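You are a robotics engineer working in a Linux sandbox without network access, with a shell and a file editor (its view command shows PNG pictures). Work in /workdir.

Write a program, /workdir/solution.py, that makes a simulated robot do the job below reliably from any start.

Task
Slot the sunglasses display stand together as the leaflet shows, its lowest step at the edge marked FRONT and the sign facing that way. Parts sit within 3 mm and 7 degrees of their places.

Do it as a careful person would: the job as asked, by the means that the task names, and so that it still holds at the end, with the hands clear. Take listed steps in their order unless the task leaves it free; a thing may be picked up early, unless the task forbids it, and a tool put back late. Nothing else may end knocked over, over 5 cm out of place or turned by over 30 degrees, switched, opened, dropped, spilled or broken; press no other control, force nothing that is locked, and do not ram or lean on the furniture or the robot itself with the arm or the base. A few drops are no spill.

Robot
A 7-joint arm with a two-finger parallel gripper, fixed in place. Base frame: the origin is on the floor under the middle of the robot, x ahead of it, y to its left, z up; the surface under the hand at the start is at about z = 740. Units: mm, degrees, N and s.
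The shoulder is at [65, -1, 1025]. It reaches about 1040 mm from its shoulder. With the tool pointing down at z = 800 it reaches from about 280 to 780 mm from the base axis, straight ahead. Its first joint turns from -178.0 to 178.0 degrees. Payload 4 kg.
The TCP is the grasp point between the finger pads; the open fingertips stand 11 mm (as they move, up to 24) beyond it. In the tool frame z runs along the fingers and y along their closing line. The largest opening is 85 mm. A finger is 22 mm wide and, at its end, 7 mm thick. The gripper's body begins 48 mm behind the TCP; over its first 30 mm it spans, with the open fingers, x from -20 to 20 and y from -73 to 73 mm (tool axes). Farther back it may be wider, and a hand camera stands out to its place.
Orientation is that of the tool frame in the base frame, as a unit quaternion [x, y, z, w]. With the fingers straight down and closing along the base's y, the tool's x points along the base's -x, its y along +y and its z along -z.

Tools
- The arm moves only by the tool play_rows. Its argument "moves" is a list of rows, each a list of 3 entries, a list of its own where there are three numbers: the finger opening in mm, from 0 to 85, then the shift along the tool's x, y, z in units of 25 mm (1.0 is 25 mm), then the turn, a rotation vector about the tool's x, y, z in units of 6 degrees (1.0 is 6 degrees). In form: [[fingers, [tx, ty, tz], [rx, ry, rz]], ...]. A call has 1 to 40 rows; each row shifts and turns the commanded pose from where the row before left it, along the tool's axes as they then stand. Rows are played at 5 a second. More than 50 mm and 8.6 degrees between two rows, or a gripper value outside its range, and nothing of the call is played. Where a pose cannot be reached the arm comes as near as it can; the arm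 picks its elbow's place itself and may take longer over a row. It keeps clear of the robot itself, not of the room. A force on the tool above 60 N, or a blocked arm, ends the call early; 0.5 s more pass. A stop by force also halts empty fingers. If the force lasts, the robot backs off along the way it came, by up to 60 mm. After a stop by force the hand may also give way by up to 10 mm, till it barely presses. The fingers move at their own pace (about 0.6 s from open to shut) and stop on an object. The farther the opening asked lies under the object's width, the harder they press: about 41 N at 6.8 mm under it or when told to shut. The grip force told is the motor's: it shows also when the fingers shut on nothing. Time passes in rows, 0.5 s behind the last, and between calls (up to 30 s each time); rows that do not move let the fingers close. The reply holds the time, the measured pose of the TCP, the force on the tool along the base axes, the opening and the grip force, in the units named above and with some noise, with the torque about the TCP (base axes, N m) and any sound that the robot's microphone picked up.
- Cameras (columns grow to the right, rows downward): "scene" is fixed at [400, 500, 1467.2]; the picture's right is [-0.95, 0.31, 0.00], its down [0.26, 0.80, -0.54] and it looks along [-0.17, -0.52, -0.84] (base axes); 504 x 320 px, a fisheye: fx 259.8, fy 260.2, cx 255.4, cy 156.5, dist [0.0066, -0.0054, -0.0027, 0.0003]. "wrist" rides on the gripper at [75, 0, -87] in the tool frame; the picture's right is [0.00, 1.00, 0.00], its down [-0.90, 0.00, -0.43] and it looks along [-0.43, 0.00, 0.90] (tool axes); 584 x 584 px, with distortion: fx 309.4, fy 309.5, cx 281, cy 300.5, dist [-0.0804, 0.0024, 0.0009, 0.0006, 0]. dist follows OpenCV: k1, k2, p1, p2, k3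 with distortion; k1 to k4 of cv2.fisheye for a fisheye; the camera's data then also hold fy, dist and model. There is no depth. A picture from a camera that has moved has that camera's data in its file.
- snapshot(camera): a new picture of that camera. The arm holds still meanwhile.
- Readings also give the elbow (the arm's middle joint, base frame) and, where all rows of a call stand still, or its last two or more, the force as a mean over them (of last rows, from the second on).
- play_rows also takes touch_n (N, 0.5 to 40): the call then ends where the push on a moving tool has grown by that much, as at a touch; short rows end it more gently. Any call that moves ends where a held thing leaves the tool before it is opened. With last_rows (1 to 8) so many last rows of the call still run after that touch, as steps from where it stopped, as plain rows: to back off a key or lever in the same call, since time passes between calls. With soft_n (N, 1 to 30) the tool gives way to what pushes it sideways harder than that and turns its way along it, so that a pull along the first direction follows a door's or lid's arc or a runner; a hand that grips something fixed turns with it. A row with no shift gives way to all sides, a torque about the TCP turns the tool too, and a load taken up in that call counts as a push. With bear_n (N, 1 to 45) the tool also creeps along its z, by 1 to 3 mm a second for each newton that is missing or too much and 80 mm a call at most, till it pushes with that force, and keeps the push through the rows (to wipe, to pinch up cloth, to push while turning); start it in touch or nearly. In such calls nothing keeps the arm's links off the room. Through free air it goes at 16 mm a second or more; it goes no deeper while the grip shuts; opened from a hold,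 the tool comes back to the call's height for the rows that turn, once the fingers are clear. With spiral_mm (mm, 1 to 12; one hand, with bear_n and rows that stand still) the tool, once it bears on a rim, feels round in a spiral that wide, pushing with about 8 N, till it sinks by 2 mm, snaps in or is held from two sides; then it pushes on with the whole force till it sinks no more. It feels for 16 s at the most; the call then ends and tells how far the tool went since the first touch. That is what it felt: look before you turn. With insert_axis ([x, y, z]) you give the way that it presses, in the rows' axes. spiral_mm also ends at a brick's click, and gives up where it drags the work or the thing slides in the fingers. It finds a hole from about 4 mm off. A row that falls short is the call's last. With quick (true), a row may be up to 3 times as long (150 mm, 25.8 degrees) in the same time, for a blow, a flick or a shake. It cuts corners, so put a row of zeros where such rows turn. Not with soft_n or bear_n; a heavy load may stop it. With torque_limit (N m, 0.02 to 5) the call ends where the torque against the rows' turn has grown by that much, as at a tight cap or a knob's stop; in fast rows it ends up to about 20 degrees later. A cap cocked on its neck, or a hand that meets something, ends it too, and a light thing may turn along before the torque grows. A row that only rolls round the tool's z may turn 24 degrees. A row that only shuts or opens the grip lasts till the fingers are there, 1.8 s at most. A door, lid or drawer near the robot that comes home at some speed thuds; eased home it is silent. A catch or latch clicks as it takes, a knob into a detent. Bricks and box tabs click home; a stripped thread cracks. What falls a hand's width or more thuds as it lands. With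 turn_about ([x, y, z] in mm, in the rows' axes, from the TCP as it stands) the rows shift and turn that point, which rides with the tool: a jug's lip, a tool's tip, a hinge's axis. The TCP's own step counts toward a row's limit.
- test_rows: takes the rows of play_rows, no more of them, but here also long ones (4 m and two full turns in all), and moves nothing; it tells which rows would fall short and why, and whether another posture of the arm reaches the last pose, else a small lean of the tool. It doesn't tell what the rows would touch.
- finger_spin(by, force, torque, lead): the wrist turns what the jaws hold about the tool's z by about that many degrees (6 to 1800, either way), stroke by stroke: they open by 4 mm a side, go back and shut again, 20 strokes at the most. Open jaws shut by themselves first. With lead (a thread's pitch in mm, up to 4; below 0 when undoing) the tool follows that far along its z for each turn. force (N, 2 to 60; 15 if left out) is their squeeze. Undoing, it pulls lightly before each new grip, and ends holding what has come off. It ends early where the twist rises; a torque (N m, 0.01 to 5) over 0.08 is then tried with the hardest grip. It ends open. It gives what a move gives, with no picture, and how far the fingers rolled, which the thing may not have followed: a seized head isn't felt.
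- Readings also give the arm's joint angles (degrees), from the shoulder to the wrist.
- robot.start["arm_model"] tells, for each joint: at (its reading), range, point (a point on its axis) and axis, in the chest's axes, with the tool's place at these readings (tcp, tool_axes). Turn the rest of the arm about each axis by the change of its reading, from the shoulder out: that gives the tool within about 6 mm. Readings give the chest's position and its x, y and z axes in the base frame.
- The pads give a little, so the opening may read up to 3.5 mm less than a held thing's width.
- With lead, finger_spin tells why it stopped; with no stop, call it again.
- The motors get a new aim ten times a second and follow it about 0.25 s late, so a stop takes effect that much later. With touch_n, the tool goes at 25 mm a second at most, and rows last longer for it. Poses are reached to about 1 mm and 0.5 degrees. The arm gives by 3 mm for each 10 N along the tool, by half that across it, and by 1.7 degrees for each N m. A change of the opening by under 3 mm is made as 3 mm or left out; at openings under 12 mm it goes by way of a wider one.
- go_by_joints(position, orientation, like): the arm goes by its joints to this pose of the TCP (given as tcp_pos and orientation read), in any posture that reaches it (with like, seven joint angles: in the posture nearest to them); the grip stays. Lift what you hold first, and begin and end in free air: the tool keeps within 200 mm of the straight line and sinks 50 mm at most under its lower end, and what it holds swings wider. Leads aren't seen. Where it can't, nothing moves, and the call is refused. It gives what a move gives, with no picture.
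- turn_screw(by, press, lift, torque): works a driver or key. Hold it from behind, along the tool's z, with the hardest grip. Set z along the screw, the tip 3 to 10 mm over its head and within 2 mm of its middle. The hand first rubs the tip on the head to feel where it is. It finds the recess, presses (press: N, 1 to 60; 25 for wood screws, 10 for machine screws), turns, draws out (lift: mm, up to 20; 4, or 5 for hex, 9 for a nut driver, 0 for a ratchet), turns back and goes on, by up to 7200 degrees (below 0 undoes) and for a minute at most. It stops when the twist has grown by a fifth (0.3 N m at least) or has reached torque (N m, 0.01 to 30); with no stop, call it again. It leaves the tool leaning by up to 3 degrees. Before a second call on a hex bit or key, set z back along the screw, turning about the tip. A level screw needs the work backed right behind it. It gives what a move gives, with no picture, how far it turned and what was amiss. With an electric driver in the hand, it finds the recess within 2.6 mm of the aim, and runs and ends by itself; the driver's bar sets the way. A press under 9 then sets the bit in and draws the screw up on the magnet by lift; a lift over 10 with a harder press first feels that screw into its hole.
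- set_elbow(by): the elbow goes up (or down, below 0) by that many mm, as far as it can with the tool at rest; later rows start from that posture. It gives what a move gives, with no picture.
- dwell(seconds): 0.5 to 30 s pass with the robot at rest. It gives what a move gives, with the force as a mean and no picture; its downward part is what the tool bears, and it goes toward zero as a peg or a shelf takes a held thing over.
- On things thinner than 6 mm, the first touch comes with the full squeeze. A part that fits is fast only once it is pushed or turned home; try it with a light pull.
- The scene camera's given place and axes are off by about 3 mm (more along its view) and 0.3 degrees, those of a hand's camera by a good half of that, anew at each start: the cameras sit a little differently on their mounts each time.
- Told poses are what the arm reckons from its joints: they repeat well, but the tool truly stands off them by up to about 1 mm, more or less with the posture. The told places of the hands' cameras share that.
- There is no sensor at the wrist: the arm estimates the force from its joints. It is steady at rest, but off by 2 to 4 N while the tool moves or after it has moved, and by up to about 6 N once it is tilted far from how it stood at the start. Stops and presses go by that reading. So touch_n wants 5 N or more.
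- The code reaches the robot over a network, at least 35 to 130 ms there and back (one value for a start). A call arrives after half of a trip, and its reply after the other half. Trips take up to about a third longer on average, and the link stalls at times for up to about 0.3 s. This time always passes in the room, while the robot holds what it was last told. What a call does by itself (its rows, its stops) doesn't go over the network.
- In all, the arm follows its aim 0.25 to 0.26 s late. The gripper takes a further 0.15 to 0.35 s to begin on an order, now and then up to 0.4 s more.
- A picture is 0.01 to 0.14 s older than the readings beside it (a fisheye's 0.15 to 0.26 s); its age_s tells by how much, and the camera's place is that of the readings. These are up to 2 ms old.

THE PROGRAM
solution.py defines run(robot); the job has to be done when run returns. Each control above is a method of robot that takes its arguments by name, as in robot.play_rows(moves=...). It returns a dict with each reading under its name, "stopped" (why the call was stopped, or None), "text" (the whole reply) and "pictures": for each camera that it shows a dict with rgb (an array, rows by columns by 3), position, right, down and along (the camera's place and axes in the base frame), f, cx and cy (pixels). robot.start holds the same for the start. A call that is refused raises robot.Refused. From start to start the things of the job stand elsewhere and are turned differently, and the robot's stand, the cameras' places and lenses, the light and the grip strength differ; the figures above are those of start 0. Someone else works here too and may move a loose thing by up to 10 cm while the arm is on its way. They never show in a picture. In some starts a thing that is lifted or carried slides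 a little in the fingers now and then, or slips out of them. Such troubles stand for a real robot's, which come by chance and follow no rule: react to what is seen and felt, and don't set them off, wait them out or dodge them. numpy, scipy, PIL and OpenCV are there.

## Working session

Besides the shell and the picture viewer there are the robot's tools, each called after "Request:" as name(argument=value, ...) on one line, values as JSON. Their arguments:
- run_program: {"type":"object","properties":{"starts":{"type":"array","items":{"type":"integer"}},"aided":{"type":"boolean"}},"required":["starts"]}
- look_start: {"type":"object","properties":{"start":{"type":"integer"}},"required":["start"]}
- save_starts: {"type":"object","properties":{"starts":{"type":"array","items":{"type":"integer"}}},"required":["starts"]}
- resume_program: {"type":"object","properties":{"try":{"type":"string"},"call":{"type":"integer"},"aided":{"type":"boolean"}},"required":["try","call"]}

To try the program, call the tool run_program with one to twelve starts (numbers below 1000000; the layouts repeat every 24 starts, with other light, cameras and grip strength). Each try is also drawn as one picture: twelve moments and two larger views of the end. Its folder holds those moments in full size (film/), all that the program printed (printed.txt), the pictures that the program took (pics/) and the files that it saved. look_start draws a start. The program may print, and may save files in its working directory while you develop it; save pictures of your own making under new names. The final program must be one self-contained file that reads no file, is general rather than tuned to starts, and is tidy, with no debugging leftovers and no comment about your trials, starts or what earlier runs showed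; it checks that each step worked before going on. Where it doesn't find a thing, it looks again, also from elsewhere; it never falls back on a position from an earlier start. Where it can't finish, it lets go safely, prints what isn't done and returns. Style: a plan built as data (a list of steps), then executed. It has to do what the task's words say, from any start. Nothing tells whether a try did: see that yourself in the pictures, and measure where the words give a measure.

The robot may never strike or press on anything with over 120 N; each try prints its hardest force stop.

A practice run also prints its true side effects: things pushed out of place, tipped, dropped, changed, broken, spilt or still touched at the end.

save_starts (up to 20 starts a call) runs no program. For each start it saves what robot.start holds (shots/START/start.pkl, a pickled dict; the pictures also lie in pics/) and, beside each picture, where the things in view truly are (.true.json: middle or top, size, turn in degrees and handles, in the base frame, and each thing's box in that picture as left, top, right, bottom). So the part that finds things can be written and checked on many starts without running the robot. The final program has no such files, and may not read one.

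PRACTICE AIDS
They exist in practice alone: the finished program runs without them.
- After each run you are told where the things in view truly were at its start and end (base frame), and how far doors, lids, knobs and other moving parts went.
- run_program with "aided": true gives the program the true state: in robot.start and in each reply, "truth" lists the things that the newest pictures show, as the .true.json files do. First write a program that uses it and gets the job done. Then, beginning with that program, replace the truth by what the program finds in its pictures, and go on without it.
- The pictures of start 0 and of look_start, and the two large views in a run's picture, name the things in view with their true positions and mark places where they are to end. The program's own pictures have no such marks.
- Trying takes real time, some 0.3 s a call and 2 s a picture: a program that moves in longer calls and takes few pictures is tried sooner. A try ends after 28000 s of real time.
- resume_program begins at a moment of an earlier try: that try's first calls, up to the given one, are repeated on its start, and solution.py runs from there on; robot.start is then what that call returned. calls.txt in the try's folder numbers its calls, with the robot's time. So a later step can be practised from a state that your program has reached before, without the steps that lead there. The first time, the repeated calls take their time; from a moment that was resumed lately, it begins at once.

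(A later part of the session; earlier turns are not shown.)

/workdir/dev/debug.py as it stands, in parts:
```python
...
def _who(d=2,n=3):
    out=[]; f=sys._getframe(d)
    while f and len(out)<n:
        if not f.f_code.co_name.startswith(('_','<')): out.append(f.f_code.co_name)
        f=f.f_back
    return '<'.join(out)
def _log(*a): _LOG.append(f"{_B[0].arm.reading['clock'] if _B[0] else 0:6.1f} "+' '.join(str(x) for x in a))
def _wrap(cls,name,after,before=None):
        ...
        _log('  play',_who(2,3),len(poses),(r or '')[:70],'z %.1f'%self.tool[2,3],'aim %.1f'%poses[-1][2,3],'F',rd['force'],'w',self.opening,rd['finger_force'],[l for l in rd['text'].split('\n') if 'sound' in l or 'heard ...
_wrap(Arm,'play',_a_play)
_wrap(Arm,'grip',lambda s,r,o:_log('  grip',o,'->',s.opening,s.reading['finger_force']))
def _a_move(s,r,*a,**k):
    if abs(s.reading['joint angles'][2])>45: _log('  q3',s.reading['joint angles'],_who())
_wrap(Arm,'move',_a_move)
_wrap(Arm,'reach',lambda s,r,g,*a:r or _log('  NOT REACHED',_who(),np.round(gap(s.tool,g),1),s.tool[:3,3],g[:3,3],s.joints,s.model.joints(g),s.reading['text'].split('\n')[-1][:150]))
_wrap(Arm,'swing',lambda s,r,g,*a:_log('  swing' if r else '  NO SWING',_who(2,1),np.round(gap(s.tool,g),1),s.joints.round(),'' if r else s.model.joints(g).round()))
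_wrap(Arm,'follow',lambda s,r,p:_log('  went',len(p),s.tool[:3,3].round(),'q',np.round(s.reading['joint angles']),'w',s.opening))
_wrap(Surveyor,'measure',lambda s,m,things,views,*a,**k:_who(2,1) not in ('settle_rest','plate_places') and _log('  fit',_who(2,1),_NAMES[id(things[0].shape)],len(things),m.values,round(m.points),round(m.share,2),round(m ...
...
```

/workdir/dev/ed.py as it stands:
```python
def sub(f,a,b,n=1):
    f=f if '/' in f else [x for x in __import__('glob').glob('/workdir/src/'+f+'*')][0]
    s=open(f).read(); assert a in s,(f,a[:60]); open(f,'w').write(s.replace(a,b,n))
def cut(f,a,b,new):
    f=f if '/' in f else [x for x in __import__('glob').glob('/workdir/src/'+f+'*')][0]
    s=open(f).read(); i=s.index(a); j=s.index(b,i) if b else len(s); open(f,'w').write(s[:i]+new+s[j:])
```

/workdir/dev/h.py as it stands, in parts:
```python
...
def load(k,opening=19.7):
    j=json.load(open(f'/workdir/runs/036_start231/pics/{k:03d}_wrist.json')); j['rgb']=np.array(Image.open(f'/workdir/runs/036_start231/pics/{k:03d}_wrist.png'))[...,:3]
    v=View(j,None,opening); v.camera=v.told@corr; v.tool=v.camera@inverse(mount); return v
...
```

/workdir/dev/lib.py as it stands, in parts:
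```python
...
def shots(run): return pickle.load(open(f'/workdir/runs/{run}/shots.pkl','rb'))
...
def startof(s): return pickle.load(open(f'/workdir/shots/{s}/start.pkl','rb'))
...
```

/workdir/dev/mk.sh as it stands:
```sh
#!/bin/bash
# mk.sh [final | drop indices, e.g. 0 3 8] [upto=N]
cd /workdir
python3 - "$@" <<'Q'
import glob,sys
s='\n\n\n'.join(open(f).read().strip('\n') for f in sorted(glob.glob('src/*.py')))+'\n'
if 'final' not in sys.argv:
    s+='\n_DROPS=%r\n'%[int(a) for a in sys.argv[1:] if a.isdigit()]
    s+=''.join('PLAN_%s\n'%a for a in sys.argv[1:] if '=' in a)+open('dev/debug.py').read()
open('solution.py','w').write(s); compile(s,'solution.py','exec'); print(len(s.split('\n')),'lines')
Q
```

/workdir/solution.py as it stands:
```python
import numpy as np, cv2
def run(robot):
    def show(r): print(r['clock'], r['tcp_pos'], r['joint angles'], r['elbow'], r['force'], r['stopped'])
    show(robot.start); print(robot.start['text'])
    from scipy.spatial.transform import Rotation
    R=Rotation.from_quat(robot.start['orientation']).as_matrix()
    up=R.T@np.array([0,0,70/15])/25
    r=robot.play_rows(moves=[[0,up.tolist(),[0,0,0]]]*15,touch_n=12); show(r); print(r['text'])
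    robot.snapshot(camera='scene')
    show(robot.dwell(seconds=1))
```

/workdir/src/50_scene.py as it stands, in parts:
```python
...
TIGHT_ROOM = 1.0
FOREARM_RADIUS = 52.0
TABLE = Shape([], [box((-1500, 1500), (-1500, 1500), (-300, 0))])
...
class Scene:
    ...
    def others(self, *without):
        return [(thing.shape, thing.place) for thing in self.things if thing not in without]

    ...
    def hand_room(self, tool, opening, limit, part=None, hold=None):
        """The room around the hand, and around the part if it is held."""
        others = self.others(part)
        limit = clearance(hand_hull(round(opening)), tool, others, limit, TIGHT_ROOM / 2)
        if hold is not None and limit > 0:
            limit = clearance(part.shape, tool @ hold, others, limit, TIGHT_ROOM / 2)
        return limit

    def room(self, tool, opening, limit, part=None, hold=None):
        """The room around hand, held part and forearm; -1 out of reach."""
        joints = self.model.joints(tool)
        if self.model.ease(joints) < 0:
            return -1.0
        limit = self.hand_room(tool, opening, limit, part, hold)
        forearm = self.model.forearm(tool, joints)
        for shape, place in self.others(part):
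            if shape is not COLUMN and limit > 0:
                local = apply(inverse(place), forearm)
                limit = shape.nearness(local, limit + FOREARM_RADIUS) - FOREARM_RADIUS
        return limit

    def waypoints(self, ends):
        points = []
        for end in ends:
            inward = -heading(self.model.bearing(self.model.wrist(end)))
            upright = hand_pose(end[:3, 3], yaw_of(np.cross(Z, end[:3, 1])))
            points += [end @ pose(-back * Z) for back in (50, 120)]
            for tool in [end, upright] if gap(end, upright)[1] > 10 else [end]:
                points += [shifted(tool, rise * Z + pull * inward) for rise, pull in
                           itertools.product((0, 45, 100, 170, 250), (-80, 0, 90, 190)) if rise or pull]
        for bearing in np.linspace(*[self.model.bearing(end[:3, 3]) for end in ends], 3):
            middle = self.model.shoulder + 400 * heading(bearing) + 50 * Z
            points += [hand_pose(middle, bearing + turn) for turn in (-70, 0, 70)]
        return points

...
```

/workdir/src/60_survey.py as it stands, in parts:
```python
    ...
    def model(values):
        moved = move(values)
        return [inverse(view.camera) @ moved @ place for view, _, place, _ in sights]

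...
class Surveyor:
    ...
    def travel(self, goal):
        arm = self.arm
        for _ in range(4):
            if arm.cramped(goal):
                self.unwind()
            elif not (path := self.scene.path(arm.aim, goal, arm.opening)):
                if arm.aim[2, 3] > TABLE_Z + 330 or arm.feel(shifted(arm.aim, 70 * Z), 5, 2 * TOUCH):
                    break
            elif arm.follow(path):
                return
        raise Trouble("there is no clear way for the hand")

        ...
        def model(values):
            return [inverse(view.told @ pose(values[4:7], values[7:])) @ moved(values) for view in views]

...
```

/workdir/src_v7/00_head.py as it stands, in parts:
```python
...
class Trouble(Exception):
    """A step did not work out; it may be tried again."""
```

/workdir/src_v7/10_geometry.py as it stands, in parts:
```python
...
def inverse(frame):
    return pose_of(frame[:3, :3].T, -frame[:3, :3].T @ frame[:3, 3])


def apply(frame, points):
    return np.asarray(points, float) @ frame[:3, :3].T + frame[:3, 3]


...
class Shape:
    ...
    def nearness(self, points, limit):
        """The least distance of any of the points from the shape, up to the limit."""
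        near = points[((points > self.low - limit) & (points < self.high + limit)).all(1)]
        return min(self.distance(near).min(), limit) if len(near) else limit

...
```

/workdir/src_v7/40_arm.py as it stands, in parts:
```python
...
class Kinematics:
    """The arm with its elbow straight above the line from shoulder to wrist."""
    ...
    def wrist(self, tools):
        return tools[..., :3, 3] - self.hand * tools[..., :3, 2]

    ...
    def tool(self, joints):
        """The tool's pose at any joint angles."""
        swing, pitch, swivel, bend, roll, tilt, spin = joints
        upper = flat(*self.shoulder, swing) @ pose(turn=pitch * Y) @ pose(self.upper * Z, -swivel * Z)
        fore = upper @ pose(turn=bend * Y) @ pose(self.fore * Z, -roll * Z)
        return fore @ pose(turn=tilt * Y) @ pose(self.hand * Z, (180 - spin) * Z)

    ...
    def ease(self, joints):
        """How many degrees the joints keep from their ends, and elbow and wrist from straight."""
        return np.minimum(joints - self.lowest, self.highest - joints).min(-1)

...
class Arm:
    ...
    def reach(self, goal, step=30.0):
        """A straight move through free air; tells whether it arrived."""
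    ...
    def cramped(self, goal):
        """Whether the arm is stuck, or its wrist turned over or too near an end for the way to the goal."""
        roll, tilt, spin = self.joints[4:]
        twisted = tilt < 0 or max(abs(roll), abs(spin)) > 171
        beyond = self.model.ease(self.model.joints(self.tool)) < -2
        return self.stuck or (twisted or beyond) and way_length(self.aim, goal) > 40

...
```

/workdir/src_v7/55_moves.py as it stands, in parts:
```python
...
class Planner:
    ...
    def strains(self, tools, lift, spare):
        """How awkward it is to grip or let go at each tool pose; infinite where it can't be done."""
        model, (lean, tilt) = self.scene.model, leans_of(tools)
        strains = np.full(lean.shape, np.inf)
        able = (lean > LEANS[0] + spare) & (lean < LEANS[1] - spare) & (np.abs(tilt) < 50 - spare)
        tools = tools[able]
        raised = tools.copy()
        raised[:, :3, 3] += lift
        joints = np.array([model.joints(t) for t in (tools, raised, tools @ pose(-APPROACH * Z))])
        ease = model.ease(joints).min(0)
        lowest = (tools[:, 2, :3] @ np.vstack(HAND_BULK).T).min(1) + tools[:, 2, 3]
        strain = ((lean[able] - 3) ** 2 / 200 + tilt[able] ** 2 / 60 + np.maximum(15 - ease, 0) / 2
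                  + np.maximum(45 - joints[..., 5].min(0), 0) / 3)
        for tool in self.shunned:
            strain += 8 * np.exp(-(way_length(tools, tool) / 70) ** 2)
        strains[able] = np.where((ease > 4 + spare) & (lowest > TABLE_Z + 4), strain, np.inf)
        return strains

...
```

```bash
cd /workdir; rm -rf src_v8; cp -r src src_v8; cd dev; cat > e_wall.py <<'E'
from ed import *
sub('50','FOREARM_RADIUS = 52.0','FOREARM_RADIUS = 62.0')
cut('50','    def room(self, tool, opening, limit, part=None, hold=None):','    def waypoints(self, ends):','''    def forearm_room(self, tool, joints, limit, part=None):
        forearm = self.model.forearm(tool, joints)
        for shape, place in self.others(part):
            if shape is not COLUMN and limit > 0:
                local = apply(inverse(place), forearm)
                limit = shape.nearness(local, limit + FOREARM_RADIUS) - FOREARM_RADIUS
        return limit

    def room(self, tool, opening, limit, part=None, hold=None):
        """The room around hand, held part and forearm; -1 out of reach."""
        joints = self.model.joints(tool)
        if self.model.ease(joints) < 0:
            return -1.0
        return self.forearm_room(tool, joints, self.hand_room(tool, opening, limit, part, hold), part)

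''')
sub('60','''        arm = self.arm
        for _ in range(4):
            if arm.cramped(goal):''','''        arm = self.arm
        if self.scene.forearm_room(goal, arm.model.joints(goal), 1) < 0:
            raise Trouble("there is no room for the arm")
        for _ in range(4):
            if arm.cramped(goal):''')
sub('55','''        strain = ((lean[able] - 3) ** 2 / 200 + tilt[able] ** 2 / 60 + np.maximum(15 - ease, 0) / 2
                  + np.maximum(45 - joints[..., 5].min(0), 0) / 3)
''','''        from_wall = -apply(inverse(self.scene.fixtures["wall"].place), model.wrist(tools))[:, 0]
        strain = ((lean[able] - 3) ** 2 / 200 + tilt[able] ** 2 / 60 + np.maximum(15 - ease, 0) / 2
                  + np.maximum(45 - joints[..., 5].min(0), 0) / 3 + np.maximum(115 - from_wall, 0) / 8)
''')
E
cat ed.py; python3 e_wall.py; diff -r ../src_v8 ../src
python3 - <<'E'
p='/workdir/dev/debug.py'; s=open(p).read()
s=s.replace("_wrap(Arm,'play',_a_play)","""_wrap(Arm,'play',_a_play)
_KNOWN=('clock','tcp_pos','orientation','force','ft_torque','grip_width','finger_force','joint angles','elbow','joints allow','chest ')
def _a_note(s,r,reply):
    for l in reply['text'].split('\\n'):
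        if 'leant' in l: _log('LEANT',_who(2,4),l,s.tool[:3,3].round(),s.joints.round())
        elif l and not l.startswith(_KNOWN): _log('  text',l[:160])
_wrap(Arm,'note',_a_note)""")
open(p,'w').write(s)
E
cat sum.py; grep -n "def apply" -A6 ../src/10_geometry.py
```

```text
def sub(f,a,b,n=1):
    f=f if '/' in f else [x for x in __import__('glob').glob('/workdir/src/'+f+'*')][0]
    s=open(f).read(); assert a in s,(f,a[:60]); open(f,'w').write(s.replace(a,b,n))
def cut(f,a,b,new):
    f=f if '/' in f else [x for x in __import__('glob').glob('/workdir/src/'+f+'*')][0]
    s=open(f).read(); i=s.index(a); j=s.index(b,i) if b else len(s); open(f,'w').write(s[:i]+new+s[j:])
diff -r ../src_v8/50_scene.py ../src/50_scene.py
5c5
< FOREARM_RADIUS = 52.0
---
> FOREARM_RADIUS = 62.0
126,131c126
<     def room(self, tool, opening, limit, part=None, hold=None):
<         """The room around hand, held part and forearm; -1 out of reach."""
<         joints = self.model.joints(tool)
<         if self.model.ease(joints) < 0:
<             return -1.0
<         limit = self.hand_room(tool, opening, limit, part, hold)
---
>     def forearm_room(self, tool, joints, limit, part=None):
137a133,139
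> 
>     def room(self, tool, opening, limit, part=None, hold=None):
>         """The room around hand, held part and forearm; -1 out of reach."""
>         joints = self.model.joints(tool)
>         if self.model.ease(joints) < 0:
>             return -1.0
>         return self.forearm_room(tool, joints, self.hand_room(tool, opening, limit, part, hold), part)
diff -r ../src_v8/55_moves.py ../src/55_moves.py
143a144
>         from_wall = -apply(inverse(self.scene.fixtures["wall"].place), model.wrist(tools))[:, 0]
145c146
<                   + np.maximum(45 - joints[..., 5].min(0), 0) / 3)
---
>                   + np.maximum(45 - joints[..., 5].min(0), 0) / 3 + np.maximum(115 - from_wall, 0) / 8)
diff -r ../src_v8/60_survey.py ../src/60_survey.py
53a54,55
>         if self.scene.forearm_room(goal, arm.model.joints(goal), 1) < 0:
>             raise Trouble("there is no room for the arm")
import sys,glob,re,pickle
for d in sorted(glob.glob('/workdir/runs/'+sys.argv[1]+'*')):
    try: L=open(d+'/log.txt').read().split('\n')
    except Exception: print(d,'no log'); continue
    low=[l.split()[-1] for l in L if ' lower ' in l and 'above' in l]
    print(d.split('/')[-1],' '.join(L[-2].split()),'looks',sum('look#' in l for l in L),'takes',sum(' took ' in l for l in L),'lower',' '.join(low))
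    prev=None;n=0
    for l in L:
        if any(k in l for k in ('TROUBLE','CRASH','DROPPED','took False','Error')+tuple(sys.argv[2:])) and 'for practice' not in l:
            t=re.sub(r'\s+',' ',l).replace('<carry_out','').replace('<run','').replace('; the commanded pose is now the measured one','')
            if t.split()[1:]!=prev and n<(40 if sys.argv[2:] else 12): print('   ',t[:170]); n+=1
            prev=t.split()[1:]
32:def apply(frame, points):
33-    return np.asarray(points, float) @ frame[:3, :3].T + frame[:3, 3]
34-
35-
36-def turn_of(frame):
37-    return Rotation.from_matrix(frame[:3, :3]).as_rotvec(degrees=True)
38-
```

```bash
cd /workdir/dev; cat > w3.py <<'E'
from lib import *
st=pickle.load(open(sorted(glob.glob('/workdir/shots/*/start.pkl'))[0],'rb'))
for d in sorted(glob.glob('/workdir/runs/041*')+glob.glob('/workdir/runs/035*')):
    run=d.split('/')[-1]; n=int(run.split('start')[1])%24
    try: K=Kinematics(startof(n))
    except Exception as e: print(run,'no start'); continue
    out=[]
    for i,s in enumerate(shots(run)):
        f=K.forearm(s['tool'],K.joints(s['tool']))
        for nm,p,_,_ in s['things']:
            if nm!='COLUMN':
                r=globals()[nm].nearness(apply(inverse(p),f),200)
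                if r<72: out.append((i,nm,round(r),s['tag'][:9]))
    print(run,out)
E
python3 w3.py; ./mk.sh; tail -3 ../solution.py
```

```text
035_start208 []
035_start209 []
035_start210 []
035_start211 []
035_start212 []
035_start213 []
035_start214 []
035_start215 []
035_start216 []
035_start217 []
035_start218 []
035_start219 []
041_start232 []
041_start233 []
041_start234 []
041_start235 []
041_start236 []
041_start237 []
041_start238 []
041_start239 []
041_start240 [(65, 'WALL', 67, 'aim_at<pu'), (66, 'WALL', 43, 'aim_at<pu'), (67, 'WALL', 43, 'free_hand')]
041_start241 []
041_start242 []
041_start243 []
2558 lines
    finally:
        _log('END',len(_B[0].scene.built))
        open('log.txt','w').write('\n'.join(_LOG)+'\n'); pickle.dump(_SHOTS,open('shots.pkl','wb'))
```

Request:
run_program(starts=[240,244,245,246,247,248,249,250,251,252,253,254])

```text
start 240: the program ran to its end; ended at 920 s after 659 calls; force stops 0; side effects: none; picture: runs/043_start240/film.png
truly, at the start (base frame, mm): stepped side middle [103.0, 675.0, 838.0], turned -116.0 degrees; stepped side middle [138.0, 747.0, 838.0], turned -116.0 degrees; cross rail middle [519.0, 239.0, 767.0], turned -51.0 degrees; red nose rest middle [447.0, 171.0, 772.0], turned 33.0 degrees; cross rail middle [564.0, 275.0, 767.0], turned -51.0 degrees; yellow nose rest middle [722.0, 335.0, 750.0], turned 13.0 degrees; cross rail middle [609.0, 312.0, 767.0], turned -51.0 degrees; blue nose rest middle [501.0, 130.0, 772.0], turned -53.0 degrees; header sign middle [66.0, 598.0, 785.0], turned -26.0 degrees; left display stand parts board middle [101.0, 670.0, 757.0], turned -26.0 degrees; display base middle [335.0, 484.0, 749.0], turned -45.0 degrees
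truly, at the end (base frame, mm): stepped side middle [286.0, 534.0, 832.0], turned -45.0 degrees; stepped side middle [385.0, 435.0, 832.0], turned -45.0 degrees; cross rail middle [296.0, 445.0, 786.0], turned 135.0 degrees; red nose rest middle [297.0, 445.0, 801.0], turned 134.0 degrees; cross rail middle [326.0, 475.0, 824.0], turned -45.0 degrees; yellow nose rest middle [326.0, 476.0, 839.0], turned -45.0 degrees; cross rail middle [357.0, 506.0, 862.0], turned -45.0 degrees; blue nose rest middle [357.0, 507.0, 877.0], turned 135.0 degrees; header sign middle [382.0, 530.0, 922.0], turned -45.0 degrees; display base middle [335.0, 484.0, 749.0], turned -45.0 degrees; right display stand parts board middle [534.0, 251.0, 751.0], turned -51.0 degrees; display stand leaflet middle [509.0, 735.0, 873.0], turned -54.0 degrees; left display stand parts board middle [101.0, 670.0, 757.0], turned -26.0 degrees
yellow nose rest: a move was stopped in row 4: the held thing left the tool; the commanded pose is now the measured one
sign: the sign is not where it was
The stand is built.

start 244: the program ran to its end; ended at 901 s after 662 calls; force stops 0; side effects: none; picture: runs/043_start244/film.png
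truly, at the start (base frame, mm): stepped side middle [85.0, 676.0, 838.0], turned -142.0 degrees; stepped side middle [148.0, 725.0, 838.0], turned -142.0 degrees; cross rail middle [512.0, 181.0, 767.0], turned -62.0 degrees; red nose rest middle [340.0, 190.0, 750.0], turned -108.0 degrees; cross rail middle [563.0, 208.0, 767.0], turned -62.0 degrees; yellow nose rest middle [492.0, 30.0, 772.0], turned 160.0 degrees; cross rail middle [614.0, 236.0, 767.0], turned -62.0 degrees; blue nose rest middle [436.0, 167.0, 772.0], turned -116.0 degrees; header sign middle [17.0, 624.0, 785.0], turned -52.0 degrees; right display stand parts board middle [529.0, 190.0, 751.0], turned -62.0 degrees; display base middle [335.0, 413.0, 749.0], turned -45.0 degrees
truly, at the end (base frame, mm): stepped side middle [385.0, 364.0, 832.0], turned -45.0 degrees; stepped side middle [285.0, 463.0, 832.0], turned -45.0 degrees; cross rail middle [295.0, 374.0, 786.0], turned 135.0 degrees; red nose rest middle [295.0, 374.0, 801.0], turned -45.0 degrees; cross rail middle [326.0, 404.0, 824.0], turned 135.0 degrees; yellow nose rest middle [326.0, 404.0, 839.0], turned -45.0 degrees; cross rail middle [357.0, 435.0, 862.0], turned -45.0 degrees; blue nose rest middle [356.0, 435.0, 877.0], turned -45.0 degrees; header sign middle [381.0, 459.0, 922.0], turned -45.0 degrees; display base middle [335.0, 413.0, 749.0], turned -45.0 degrees; right display stand parts board middle [530.0, 190.0, 751.0], turned -62.0 degrees; display stand leaflet middle [546.0, 642.0, 873.0], turned -39.0 degrees
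left side: the side does not sit in its place
The stand is built.

start 245: the program ran to its end; ended at 1147 s after 826 calls; force stops 0; side effects: none; picture: runs/043_start245/film.png
truly, at the start (base frame, mm): stepped side middle [245.0, 598.0, 838.0], turned -116.0 degrees; stepped side middle [280.0, 670.0, 838.0], turned -116.0 degrees; cross rail middle [639.0, 180.0, 767.0], turned -45.0 degrees; red nose rest middle [611.0, -40.0, 750.0], turned 143.0 degrees; cross rail middle [680.0, 221.0, 767.0], turned -45.0 degrees; yellow nose rest middle [678.0, 387.0, 750.0], turned 153.0 degrees; cross rail middle [721.0, 262.0, 767.0], turned -45.0 degrees; blue nose rest middle [573.0, 281.0, 772.0], turned 68.0 degrees; header sign middle [207.0, 521.0, 785.0], turned -26.0 degrees; left display stand parts board middle [242.0, 593.0, 757.0], turned -26.0 degrees; display base middle [477.0, 413.0, 749.0], turned -45.0 degrees
truly, at the end (base frame, mm): stepped side middle [427.0, 462.0, 832.0], turned -45.0 degrees; stepped side middle [526.0, 363.0, 832.0], turned -45.0 degrees; cross rail middle [467.0, 404.0, 824.0], turned 135.0 degrees; red nose rest middle [438.0, 373.0, 801.0], turned -45.0 degrees; cross rail middle [437.0, 373.0, 786.0], turned -45.0 degrees; yellow nose rest middle [467.0, 404.0, 839.0], turned -45.0 degrees; cross rail middle [498.0, 435.0, 862.0], turned -45.0 degrees; blue nose rest middle [498.0, 435.0, 877.0], turned -45.0 degrees; header sign middle [522.0, 460.0, 922.0], turned -45.0 degrees; display base middle [477.0, 413.0, 749.0], turned -45.0 degrees; right display stand parts board middle [652.0, 192.0, 751.0], turned -45.0 degrees; left display stand parts board middle [242.0, 593.0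, 757.0], turned -26.0 degrees; display stand leaflet middle [727.0, 583.0, 873.0], turned -33.0 degrees
left side: the side does not sit in its place
top rail: a move was stopped in row 6: the held thing left the tool; the commanded pose is now the measured one
yellow nose rest: a move was stopped in row 4: the held thing left the tool; the commanded pose is now the measured one
yellow nose rest: the yellow nose rest is not in the fingers
The stand is built.

start 246: the program ran to its end; ended at 841 s after 627 calls; force stops 0; side effects: none; picture: runs/043_start246/film.png
truly, at the start (base frame, mm): stepped side middle [110.0, 669.0, 838.0], turned -141.0 degrees; stepped side middle [172.0, 720.0, 838.0], turned -141.0 degrees; cross rail middle [570.0, 180.0, 767.0], turned -42.0 degrees; red nose rest middle [575.0, -36.0, 750.0], turned 74.0 degrees; cross rail middle [609.0, 223.0, 767.0], turned -42.0 degrees; yellow nose rest middle [451.0, 232.0, 772.0], turned 174.0 degrees; cross rail middle [648.0, 266.0, 767.0], turned -42.0 degrees; blue nose rest middle [516.0, 337.0, 750.0], turned -132.0 degrees; header sign middle [44.0, 616.0, 785.0], turned -51.0 degrees; left display stand parts board middle [106.0, 666.0, 757.0], turned -51.0 degrees; display base middle [406.0, 413.0, 749.0], turned -45.0 degrees
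truly, at the end (base frame, mm): stepped side middle [456.0, 364.0, 832.0], turned -45.0 degrees; stepped side middle [356.0, 463.0, 832.0], turned -45.0 degrees; cross rail middle [428.0, 435.0, 862.0], turned 135.0 degrees; red nose rest middle [366.0, 374.0, 801.0], turned -45.0 degrees; cross rail middle [366.0, 374.0, 786.0], turned -45.0 degrees; yellow nose rest middle [397.0, 403.0, 839.0], turned -44.0 degrees; cross rail middle [397.0, 404.0, 824.0], turned -45.0 degrees; blue nose rest middle [428.0, 436.0, 877.0], turned -45.0 degrees; header sign middle [452.0, 460.0, 922.0], turned -45.0 degrees; right display stand parts board middle [584.0, 195.0, 751.0], turned -42.0 degrees; display base middle [406.0, 413.0, 749.0], turned -45.0 degrees
The stand is built.

start 247: the program ran to its end; ended at 1128 s after 805 calls; force stops 0; side effects: none; picture: runs/043_start247/film.png
truly, at the start (base frame, mm): stepped side middle [204.0, 564.0, 838.0], turned -145.0 degrees; stepped side middle [270.0, 609.0, 838.0], turned -145.0 degrees; cross rail middle [583.0, 109.0, 767.0], turned -50.0 degrees; red nose rest middle [454.0, 195.0, 750.0], turned -119.0 degrees; cross rail middle [627.0, 147.0, 767.0], turned -50.0 degrees; yellow nose rest middle [529.0, -32.0, 750.0], turned -88.0 degrees; cross rail middle [671.0, 184.0, 767.0], turned -50.0 degrees; blue nose rest middle [432.0, 42.0, 750.0], turned 174.0 degrees; header sign middle [134.0, 516.0, 785.0], turned -55.0 degrees; left display stand parts board middle [200.0, 561.0, 757.0], turned -55.0 degrees; display base middle [406.0, 342.0, 749.0], turned -45.0 degrees
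truly, at the end (base frame, mm): stepped side middle [456.0, 293.0, 832.0], turned -45.0 degrees; stepped side middle [357.0, 392.0, 832.0], turned -45.0 degrees; cross rail middle [367.0, 303.0, 786.0], turned 135.0 degrees; red nose rest middle [367.0, 303.0, 801.0], turned -45.0 degrees; cross rail middle [397.0, 334.0, 824.0], turned 135.0 degrees; yellow nose rest middle [397.0, 334.0, 839.0], turned 135.0 degrees; cross rail middle [429.0, 364.0, 862.0], turned 135.0 degrees; blue nose rest middle [429.0, 365.0, 877.0], turned -45.0 degrees; header sign middle [452.0, 389.0, 922.0], turned -45.0 degrees; display base middle [406.0, 342.0, 749.0], turned -45.0 degrees; left display stand parts board middle [200.0, 561.0, 757.0], turned -55.0 degrees; display stand leaflet middle [539.0, 624.0, 873.0], turned -42.0 degrees
The stand is built.

start 248: the program ran to its end; ended at 957 s after 662 calls; force stops 0; side effects: none; picture: runs/043_start248/film.png
truly, at the start (base frame, mm): stepped side middle [242.0, 609.0, 838.0], turned -151.0 degrees; stepped side middle [312.0, 648.0, 838.0], turned -151.0 degrees; cross rail middle [686.0, 160.0, 767.0], turned -51.0 degrees; red nose rest middle [594.0, 5.0, 750.0], turned 33.0 degrees; cross rail middle [732.0, 197.0, 767.0], turned -51.0 degrees; yellow nose rest middle [579.0, 215.0, 772.0], turned 170.0 degrees; cross rail middle [777.0, 233.0, 767.0], turned -51.0 degrees; blue nose rest middle [649.0, 97.0, 772.0], turned 52.0 degrees; header sign middle [168.0, 568.0, 785.0], turned -61.0 degrees; right display stand parts board middle [702.0, 173.0, 751.0], turned -51.0 degrees
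truly, at the end (base frame, mm): stepped side middle [526.0, 364.0, 832.0], turned -45.0 degrees; stepped side middle [428.0, 463.0, 832.0], turned -45.0 degrees; cross rail middle [438.0, 374.0, 786.0], turned -45.0 degrees; red nose rest middle [438.0, 374.0, 801.0], turned 135.0 degrees; cross rail middle [468.0, 404.0, 824.0], turned -45.0 degrees; yellow nose rest middle [468.0, 405.0, 839.0], turned 135.0 degrees; cross rail middle [499.0, 436.0, 862.0], turned -45.0 degrees; blue nose rest middle [499.0, 435.0, 877.0], turned -45.0 degrees; header sign middle [524.0, 460.0, 922.0], turned -45.0 degrees; display base middle [477.0, 413.0, 749.0], turned -45.0 degrees; right display stand parts board middle [702.0, 173.0, 751.0], turned -51.0 degrees; left display stand parts board middle [238.0, 607.0, 757.0], turned -61.0 degrees; display stand leaflet middle [697.0, 632.0, 873.0], turned -58.0 degrees
red nose rest: a move was stopped in row 4: the held thing left the tool; the commanded pose is now the measured one
The stand is built.

start 249: the program ran to its end; ended at 616 s after 440 calls; force stops 0; side effects: none; picture: runs/043_start249/film.png
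truly, at the start (base frame, mm): stepped side middle [249.0, 634.0, 838.0], turned -133.0 degrees; stepped side middle [303.0, 693.0, 838.0], turned -133.0 degrees; cross rail middle [595.0, 212.0, 767.0], turned -41.0 degrees; red nose rest middle [548.0, 116.0, 772.0], turned -169.0 degrees; cross rail middle [634.0, 256.0, 767.0], turned -41.0 degrees; yellow nose rest middle [630.0, 82.0, 772.0], turned -15.0 degrees; cross rail middle [672.0, 299.0, 767.0], turned -41.0 degrees; blue nose rest middle [616.0, 310.0, 772.0], turned -60.0 degrees; header sign middle [191.0, 572.0, 785.0], turned -43.0 degrees; left display stand parts board middle [245.0, 631.0, 757.0], turned -43.0 degrees; display base middle [441.0, 448.0, 749.0], turned -45.0 degrees
truly, at the end (base frame, mm): stepped side middle [392.0, 498.0, 832.0], turned -45.0 degrees; stepped side middle [491.0, 399.0, 832.0], turned -45.0 degrees; cross rail middle [463.0, 471.0, 862.0], turned -45.0 degrees; red nose rest middle [401.0, 409.0, 801.0], turned 135.0 degrees; cross rail middle [401.0, 409.0, 786.0], turned -45.0 degrees; yellow nose rest middle [433.0, 439.0, 839.0], turned 135.0 degrees; cross rail middle [433.0, 440.0, 824.0], turned -45.0 degrees; blue nose rest middle [463.0, 471.0, 877.0], turned 135.0 degrees; header sign middle [488.0, 495.0, 922.0], turned -45.0 degrees; display base middle [441.0, 448.0, 749.0], turned -45.0 degrees; right display stand parts board middle [609.0, 227.0, 751.0], turned -41.0 degrees; display stand leaflet middle [652.0, 653.0, 873.0], turned -27.0 degrees; left display stand parts board middle [245.0, 631.0, 757.0], turned -43.0 degrees
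The stand is built.

start 250: the program ran to its end; ended at 1658 s after 1102 calls; force stops 0; side effects: none; picture: runs/043_start250/film.png
truly, at the start (base frame, mm): stepped side middle [133.0, 725.0, 838.0], turned -157.0 degrees; stepped side middle [206.0, 756.0, 838.0], turned -157.0 degrees; cross rail middle [606.0, 241.0, 767.0], turned -58.0 degrees; red nose rest middle [608.0, 181.0, 772.0], turned -44.0 degrees; cross rail middle [655.0, 272.0, 767.0], turned -58.0 degrees; yellow nose rest middle [615.0, 129.0, 772.0], turned 98.0 degrees; cross rail middle [704.0, 303.0, 767.0], turned -58.0 degrees; blue nose rest middle [562.0, 116.0, 772.0], turned 16.0 degrees; header sign middle [54.0, 692.0, 785.0], turned -67.0 degrees; display base middle [406.0, 484.0, 749.0], turned -45.0 degrees; right display stand parts board middle [622.0, 252.0, 751.0], turned -58.0 degrees
truly, at the end (base frame, mm): stepped side middle [133.0, 725.0, 838.0], turned -157.0 degrees; stepped side middle [844.0, 299.0, 743.0], turned -143.0 degrees; cross rail middle [606.0, 241.0, 767.0], turned -58.0 degrees; red nose rest middle [608.0, 181.0, 772.0], turned -44.0 degrees; cross rail middle [655.0, 272.0, 767.0], turned -58.0 degrees; yellow nose rest middle [615.0, 129.0, 772.0], turned 98.0 degrees; cross rail middle [704.0, 303.0, 767.0], turned -58.0 degrees; blue nose rest middle [567.0, 201.0, 772.0], turned 17.0 degrees; header sign middle [54.0, 692.0, 785.0], turned -67.0 degrees; display base middle [406.0, 484.0, 749.0], turned -45.0 degrees; display stand leaflet middle [625.0, 677.0, 873.0], turned -40.0 degrees
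left side: a move was stopped in row 4: the held thing left the tool; the commanded pose is now the measured one
left side: a move was stopped in row 6: the held thing left the tool; the commanded pose is now the measured one
Not done: left side, right side, lowest rail, middle rail, top rail, red nose rest, yellow nose rest, blue nose rest, sign

start 251: the program ran to its end; ended at 689 s after 486 calls; force stops 0; side effects: none; picture: runs/043_start251/film.png
truly, at the start (base frame, mm): stepped side middle [143.0, 657.0, 838.0], turned -154.0 degrees; stepped side middle [215.0, 692.0, 838.0], turned -154.0 degrees; cross rail middle [567.0, 188.0, 767.0], turned -49.0 degrees; red nose rest middle [446.0, 193.0, 772.0], turned -176.0 degrees; cross rail middle [611.0, 227.0, 767.0], turned -49.0 degrees; yellow nose rest middle [496.0, 67.0, 750.0], turned 130.0 degrees; cross rail middle [654.0, 265.0, 767.0], turned -49.0 degrees; blue nose rest middle [498.0, 282.0, 772.0], turned 50.0 degrees; header sign middle [67.0, 619.0, 785.0], turned -64.0 degrees; display base middle [406.0, 413.0, 749.0], turned -45.0 degrees; right display stand parts board middle [582.0, 201.0, 751.0], turned -49.0 degrees; display stand leaflet middle [627.0, 555.0, 873.0], turned -46.0 degrees
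truly, at the end (base frame, mm): stepped side middle [455.0, 363.0, 832.0], turned -45.0 degrees; stepped side middle [356.0, 462.0, 832.0], turned -45.0 degrees; cross rail middle [397.0, 404.0, 824.0], turned -45.0 degrees; red nose rest middle [366.0, 372.0, 801.0], turned -45.0 degrees; cross rail middle [366.0, 373.0, 786.0], turned 135.0 degrees; yellow nose rest middle [397.0, 404.0, 839.0], turned 136.0 degrees; cross rail middle [427.0, 435.0, 862.0], turned 135.0 degrees; blue nose rest middle [427.0, 435.0, 877.0], turned -45.0 degrees; header sign middle [452.0, 459.0, 922.0], turned -45.0 degrees; display base middle [406.0, 413.0, 749.0], turned -45.0 degrees; right display stand parts board middle [583.0, 202.0, 751.0], turned -48.0 degrees; display stand leaflet middle [627.0, 555.0, 873.0], turned -46.0 degrees
The stand is built.

start 252: the program ran to its end; ended at 950 s after 729 calls; force stops 0; side effects: none; picture: runs/043_start252/film.png
truly, at the start (base frame, mm): stepped side middle [65.0, 721.0, 838.0], turned -113.0 degrees; stepped side middle [96.0, 794.0, 838.0], turned -113.0 degrees; cross rail middle [493.0, 229.0, 767.0], turned -53.0 degrees; red nose rest middle [659.0, 394.0, 750.0], turned -100.0 degrees; cross rail middle [539.0, 264.0, 767.0], turned -53.0 degrees; yellow nose rest middle [676.0, 329.0, 750.0], turned -151.0 degrees; cross rail middle [586.0, 298.0, 767.0], turned -53.0 degrees; blue nose rest middle [451.0, 416.0, 751.0], turned 141.0 degrees; header sign middle [31.0, 643.0, 785.0], turned -23.0 degrees; left display stand parts board middle [63.0, 716.0, 757.0], turned -23.0 degrees; display base middle [335.0, 484.0, 749.0], turned -45.0 degrees
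truly, at the end (base frame, mm): stepped side middle [285.0, 533.0, 832.0], turned -45.0 degrees; stepped side middle [385.0, 434.0, 832.0], turned -45.0 degrees; cross rail middle [295.0, 444.0, 786.0], turned 135.0 degrees; red nose rest middle [295.0, 443.0, 801.0], turned 135.0 degrees; cross rail middle [326.0, 475.0, 824.0], turned -45.0 degrees; yellow nose rest middle [326.0, 475.0, 839.0], turned 135.0 degrees; cross rail middle [357.0, 505.0, 862.0], turned -45.0 degrees; blue nose rest middle [357.0, 505.0, 877.0], turned 135.0 degrees; header sign middle [381.0, 529.0, 922.0], turned -45.0 degrees; display base middle [335.0, 484.0, 749.0], turned -45.0 degrees; right display stand parts board middle [509.0, 241.0, 751.0], turned -53.0 degrees; display stand leaflet middle [566.0, 663.0, 873.0], turned -42.0 degrees
The stand is built.

start 253: the program ran to its end; ended at 1725 s after 1153 calls; force stops 0; side effects: none; picture: runs/043_start253/film.png
truly, at the start (base frame, mm): stepped side middle [64.0, 750.0, 838.0], turned -130.0 degrees; stepped side middle [115.0, 811.0, 838.0], turned -130.0 degrees; cross rail middle [523.0, 271.0, 767.0], turned -51.0 degrees; red nose rest middle [415.0, 264.0, 772.0], turned 36.0 degrees; cross rail middle [569.0, 308.0, 767.0], turned -51.0 degrees; yellow nose rest middle [461.0, 198.0, 772.0], turned 132.0 degrees; cross rail middle [614.0, 344.0, 767.0], turned -51.0 degrees; blue nose rest middle [453.0, 416.0, 750.0], turned -26.0 degrees; header sign middle [9.0, 685.0, 785.0], turned -40.0 degrees; display base middle [335.0, 484.0, 749.0], turned -45.0 degrees; right display stand parts board middle [539.0, 284.0, 751.0], turned -51.0 degrees
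truly, at the end (base frame, mm): stepped side middle [285.0, 533.0, 832.0], turned -45.0 degrees; stepped side middle [384.0, 434.0, 832.0], turned -45.0 degrees; cross rail middle [295.0, 444.0, 786.0], turned 135.0 degrees; red nose rest middle [295.0, 444.0, 801.0], turned 135.0 degrees; cross rail middle [326.0, 474.0, 824.0], turned 135.0 degrees; yellow nose rest middle [326.0, 474.0, 839.0], turned -45.0 degrees; cross rail middle [357.0, 505.0, 862.0], turned 135.0 degrees; blue nose rest middle [357.0, 506.0, 877.0], turned 135.0 degrees; header sign middle [381.0, 530.0, 922.0], turned -45.0 degrees; display base middle [335.0, 484.0, 749.0], turned -45.0 degrees; right display stand parts board middle [538.0, 283.0, 751.0], turned -51.0 degrees; display stand leaflet middle [574.0, 680.0, 873.0], turned -29.0 degrees
blue nose rest: a move was stopped in row 1: the held thing left the tool; the commanded pose is now the measured one
sign: the sign is caught on something
sign: the sign does not sit in its place
sign: a move was the held thing left the tool; the commanded pose is now the measured one
middle rail: the yellow nose rest is not where it was
yellow nose rest: there is no way to take the yellow nose rest
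The stand is built.

start 254: the program ran to its end; ended at 804 s after 596 calls; force stops 0; side effects: none; picture: runs/043_start254/film.png
truly, at the start (base frame, mm): stepped side middle [150.0, 693.0, 838.0], turned -119.0 degrees; stepped side middle [189.0, 763.0, 838.0], turned -119.0 degrees; cross rail middle [615.0, 209.0, 767.0], turned -45.0 degrees; red nose rest middle [576.0, 183.0, 772.0], turned -95.0 degrees; cross rail middle [656.0, 250.0, 767.0], turned -45.0 degrees; yellow nose rest middle [717.0, 377.0, 751.0], turned -155.0 degrees; cross rail middle [697.0, 291.0, 767.0], turned -45.0 degrees; blue nose rest middle [573.0, 15.0, 750.0], turned 11.0 degrees; header sign middle [109.0, 619.0, 785.0], turned -29.0 degrees; right display stand parts board middle [629.0, 223.0, 751.0], turned -45.0 degrees; display base middle [441.0, 448.0, 749.0], turned -45.0 degrees
truly, at the end (base frame, mm): stepped side middle [392.0, 498.0, 832.0], turned -45.0 degrees; stepped side middle [491.0, 399.0, 832.0], turned -45.0 degrees; cross rail middle [433.0, 439.0, 824.0], turned -45.0 degrees; red nose rest middle [402.0, 409.0, 801.0], turned -45.0 degrees; cross rail middle [402.0, 409.0, 786.0], turned -45.0 degrees; yellow nose rest middle [433.0, 440.0, 839.0], turned 134.0 degrees; cross rail middle [464.0, 471.0, 862.0], turned 135.0 degrees; blue nose rest middle [464.0, 471.0, 877.0], turned -45.0 degrees; header sign middle [488.0, 495.0, 922.0], turned -45.0 degrees; right display stand parts board middle [629.0, 223.0, 751.0], turned -45.0 degrees; display base middle [441.0, 448.0, 749.0], turned -45.0 degrees
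The stand is built.
```

```bash
cd /workdir/dev; python3 sum.py 043 LEANT | cut -c1-190; cat ../runs/043*/log.txt | grep " text " | sed 's/^ *[0-9.]* *text //; s/[0-9.-]\+/N/g' | sort | uniq -c | sort -rn | head -20
```

```text
043_start240 919.8 END 9 looks 77 takes 11 lower 13.0 1.4 1.3 0.5 0.7 0.6 1.4 1.0 1.6 2.3 25.3 15.6 0.7
     411.4 TROUBLE reach<follow<travel<aim_at a move was stopped in row 4: the held thing left the tool
     743.8 TROUBLE inspect<study<advance the sign is not where it was
043_start244 900.7 END 9 looks 76 takes 12 lower 1.8 1.0 1.5 0.1 13.8 0.1 0.8 2.2 -1.1 0.4 0.1 0.3 0.6
     125.6 TROUBLE accept<put<carry<advance the side does not sit in its place
043_start245 1146.6 END 9 looks 100 takes 16 lower 1.9 0.1 1.5 0.2 15.6 15.8 0.7 0.3 -0.4 2.6 1.0 -0.4 0.7 1.3 -0.6
     102.3 TROUBLE accept<put<carry<advance the side does not sit in its place
     375.2 TROUBLE feel<lift<take<carry a move was stopped in row 6: the held thing left the tool
     639.0 TROUBLE reach<follow<travel<aim_at a move was stopped in row 4: the held thing left the tool
     832.1 TROUBLE expect_load<take<carry<advance the yellow nose rest is not in the fingers
043_start246 841.0 END 9 looks 68 takes 13 lower -0.4 0.3 0.1 0.1 0.0 -0.1 2.1 1.4 1.6 0.1 1.0 0.5 -0.0
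043_start247 1127.9 END 9 looks 82 takes 13 lower 1.8 1.4 -2.0 0.4 0.5 1.5 0.1 2.4 0.6 0.3 -0.5 0.5 -0.0
043_start248 957.3 END 9 looks 77 takes 12 lower 11.5 0.4 13.8 2.4 0.7 0.0 0.4 -1.5 -1.4 2.0 0.5 0.2 -3.2
     480.4 TROUBLE reach<follow<travel<aim_at a move was stopped in row 4: the held thing left the tool
043_start249 615.9 END 9 looks 62 takes 10 lower 2.0 1.0 0.6 -2.9 -1.0 1.3 0.9 1.4 -0.8
     180.5 took False
043_start250 1658.2 END 0 looks 97 takes 24 lower 
     69.8 TROUBLE reach<follow<travel<aim_at a move was stopped in row 4: the held thing left the tool
     519.5 TROUBLE feel<lift<take<carry a move was stopped in row 6: the held thing left the tool
043_start251 689.3 END 9 looks 59 takes 10 lower 0.5 0.2 0.2 0.0 -0.0 2.2 0.5 1.6 0.3 -0.9
043_start252 950.4 END 9 looks 77 takes 14 lower 1.5 -0.1 -0.1 0.2 -0.1 1.0 1.9 0.3 0.0 0.8 2.3 -0.6 0.2 1.1
043_start253 1724.8 END 9 looks 156 takes 13 lower 2.8 1.1 0.2 0.5 0.8 0.1 2.5 0.9 -0.2 1.1 11.5
     656.9 TROUBLE reach<follow<travel<aim_at a move was stopped in row 1: the held thing left the tool
     849.5 TROUBLE lift<take<carry<advance the sign is caught on something
     959.6 TROUBLE accept<put<carry<advance the sign does not sit in its place
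     996.2 TROUBLE swing<unwind<travel<look_at a move was the held thing left the tool
    1419.2 TROUBLE inspect<study<advance the yellow nose rest is not where it was
    1592.8 TROUBLE advance there is no way to take the yellow nose rest
043_start254 803.6 END 9 looks 68 takes 13 lower 1.7 1.7 -0.1 -0.2 0.5 0.3 -0.1 0.2 1.2 1.9 0.3 -0.2 -0.8
    688 mean force: [N, N, N]
    535 out of reach, approached as far as the arm can: row N
    169 stopped in row N: the force on the tool changed by as much as was asked; the commanded pose now lies on the row's line, as far along as the tool got
      7 stopped in row N: the held thing left the tool; the commanded pose is now the measured one
      6 out of reach, approached as far as the arm can: row N (row N: the arm would meet the robot's body; short by N mm and N degrees)
      4 heard: thud
      1 stopped: the held thing left the tool; the commanded pose is now the measured one
```

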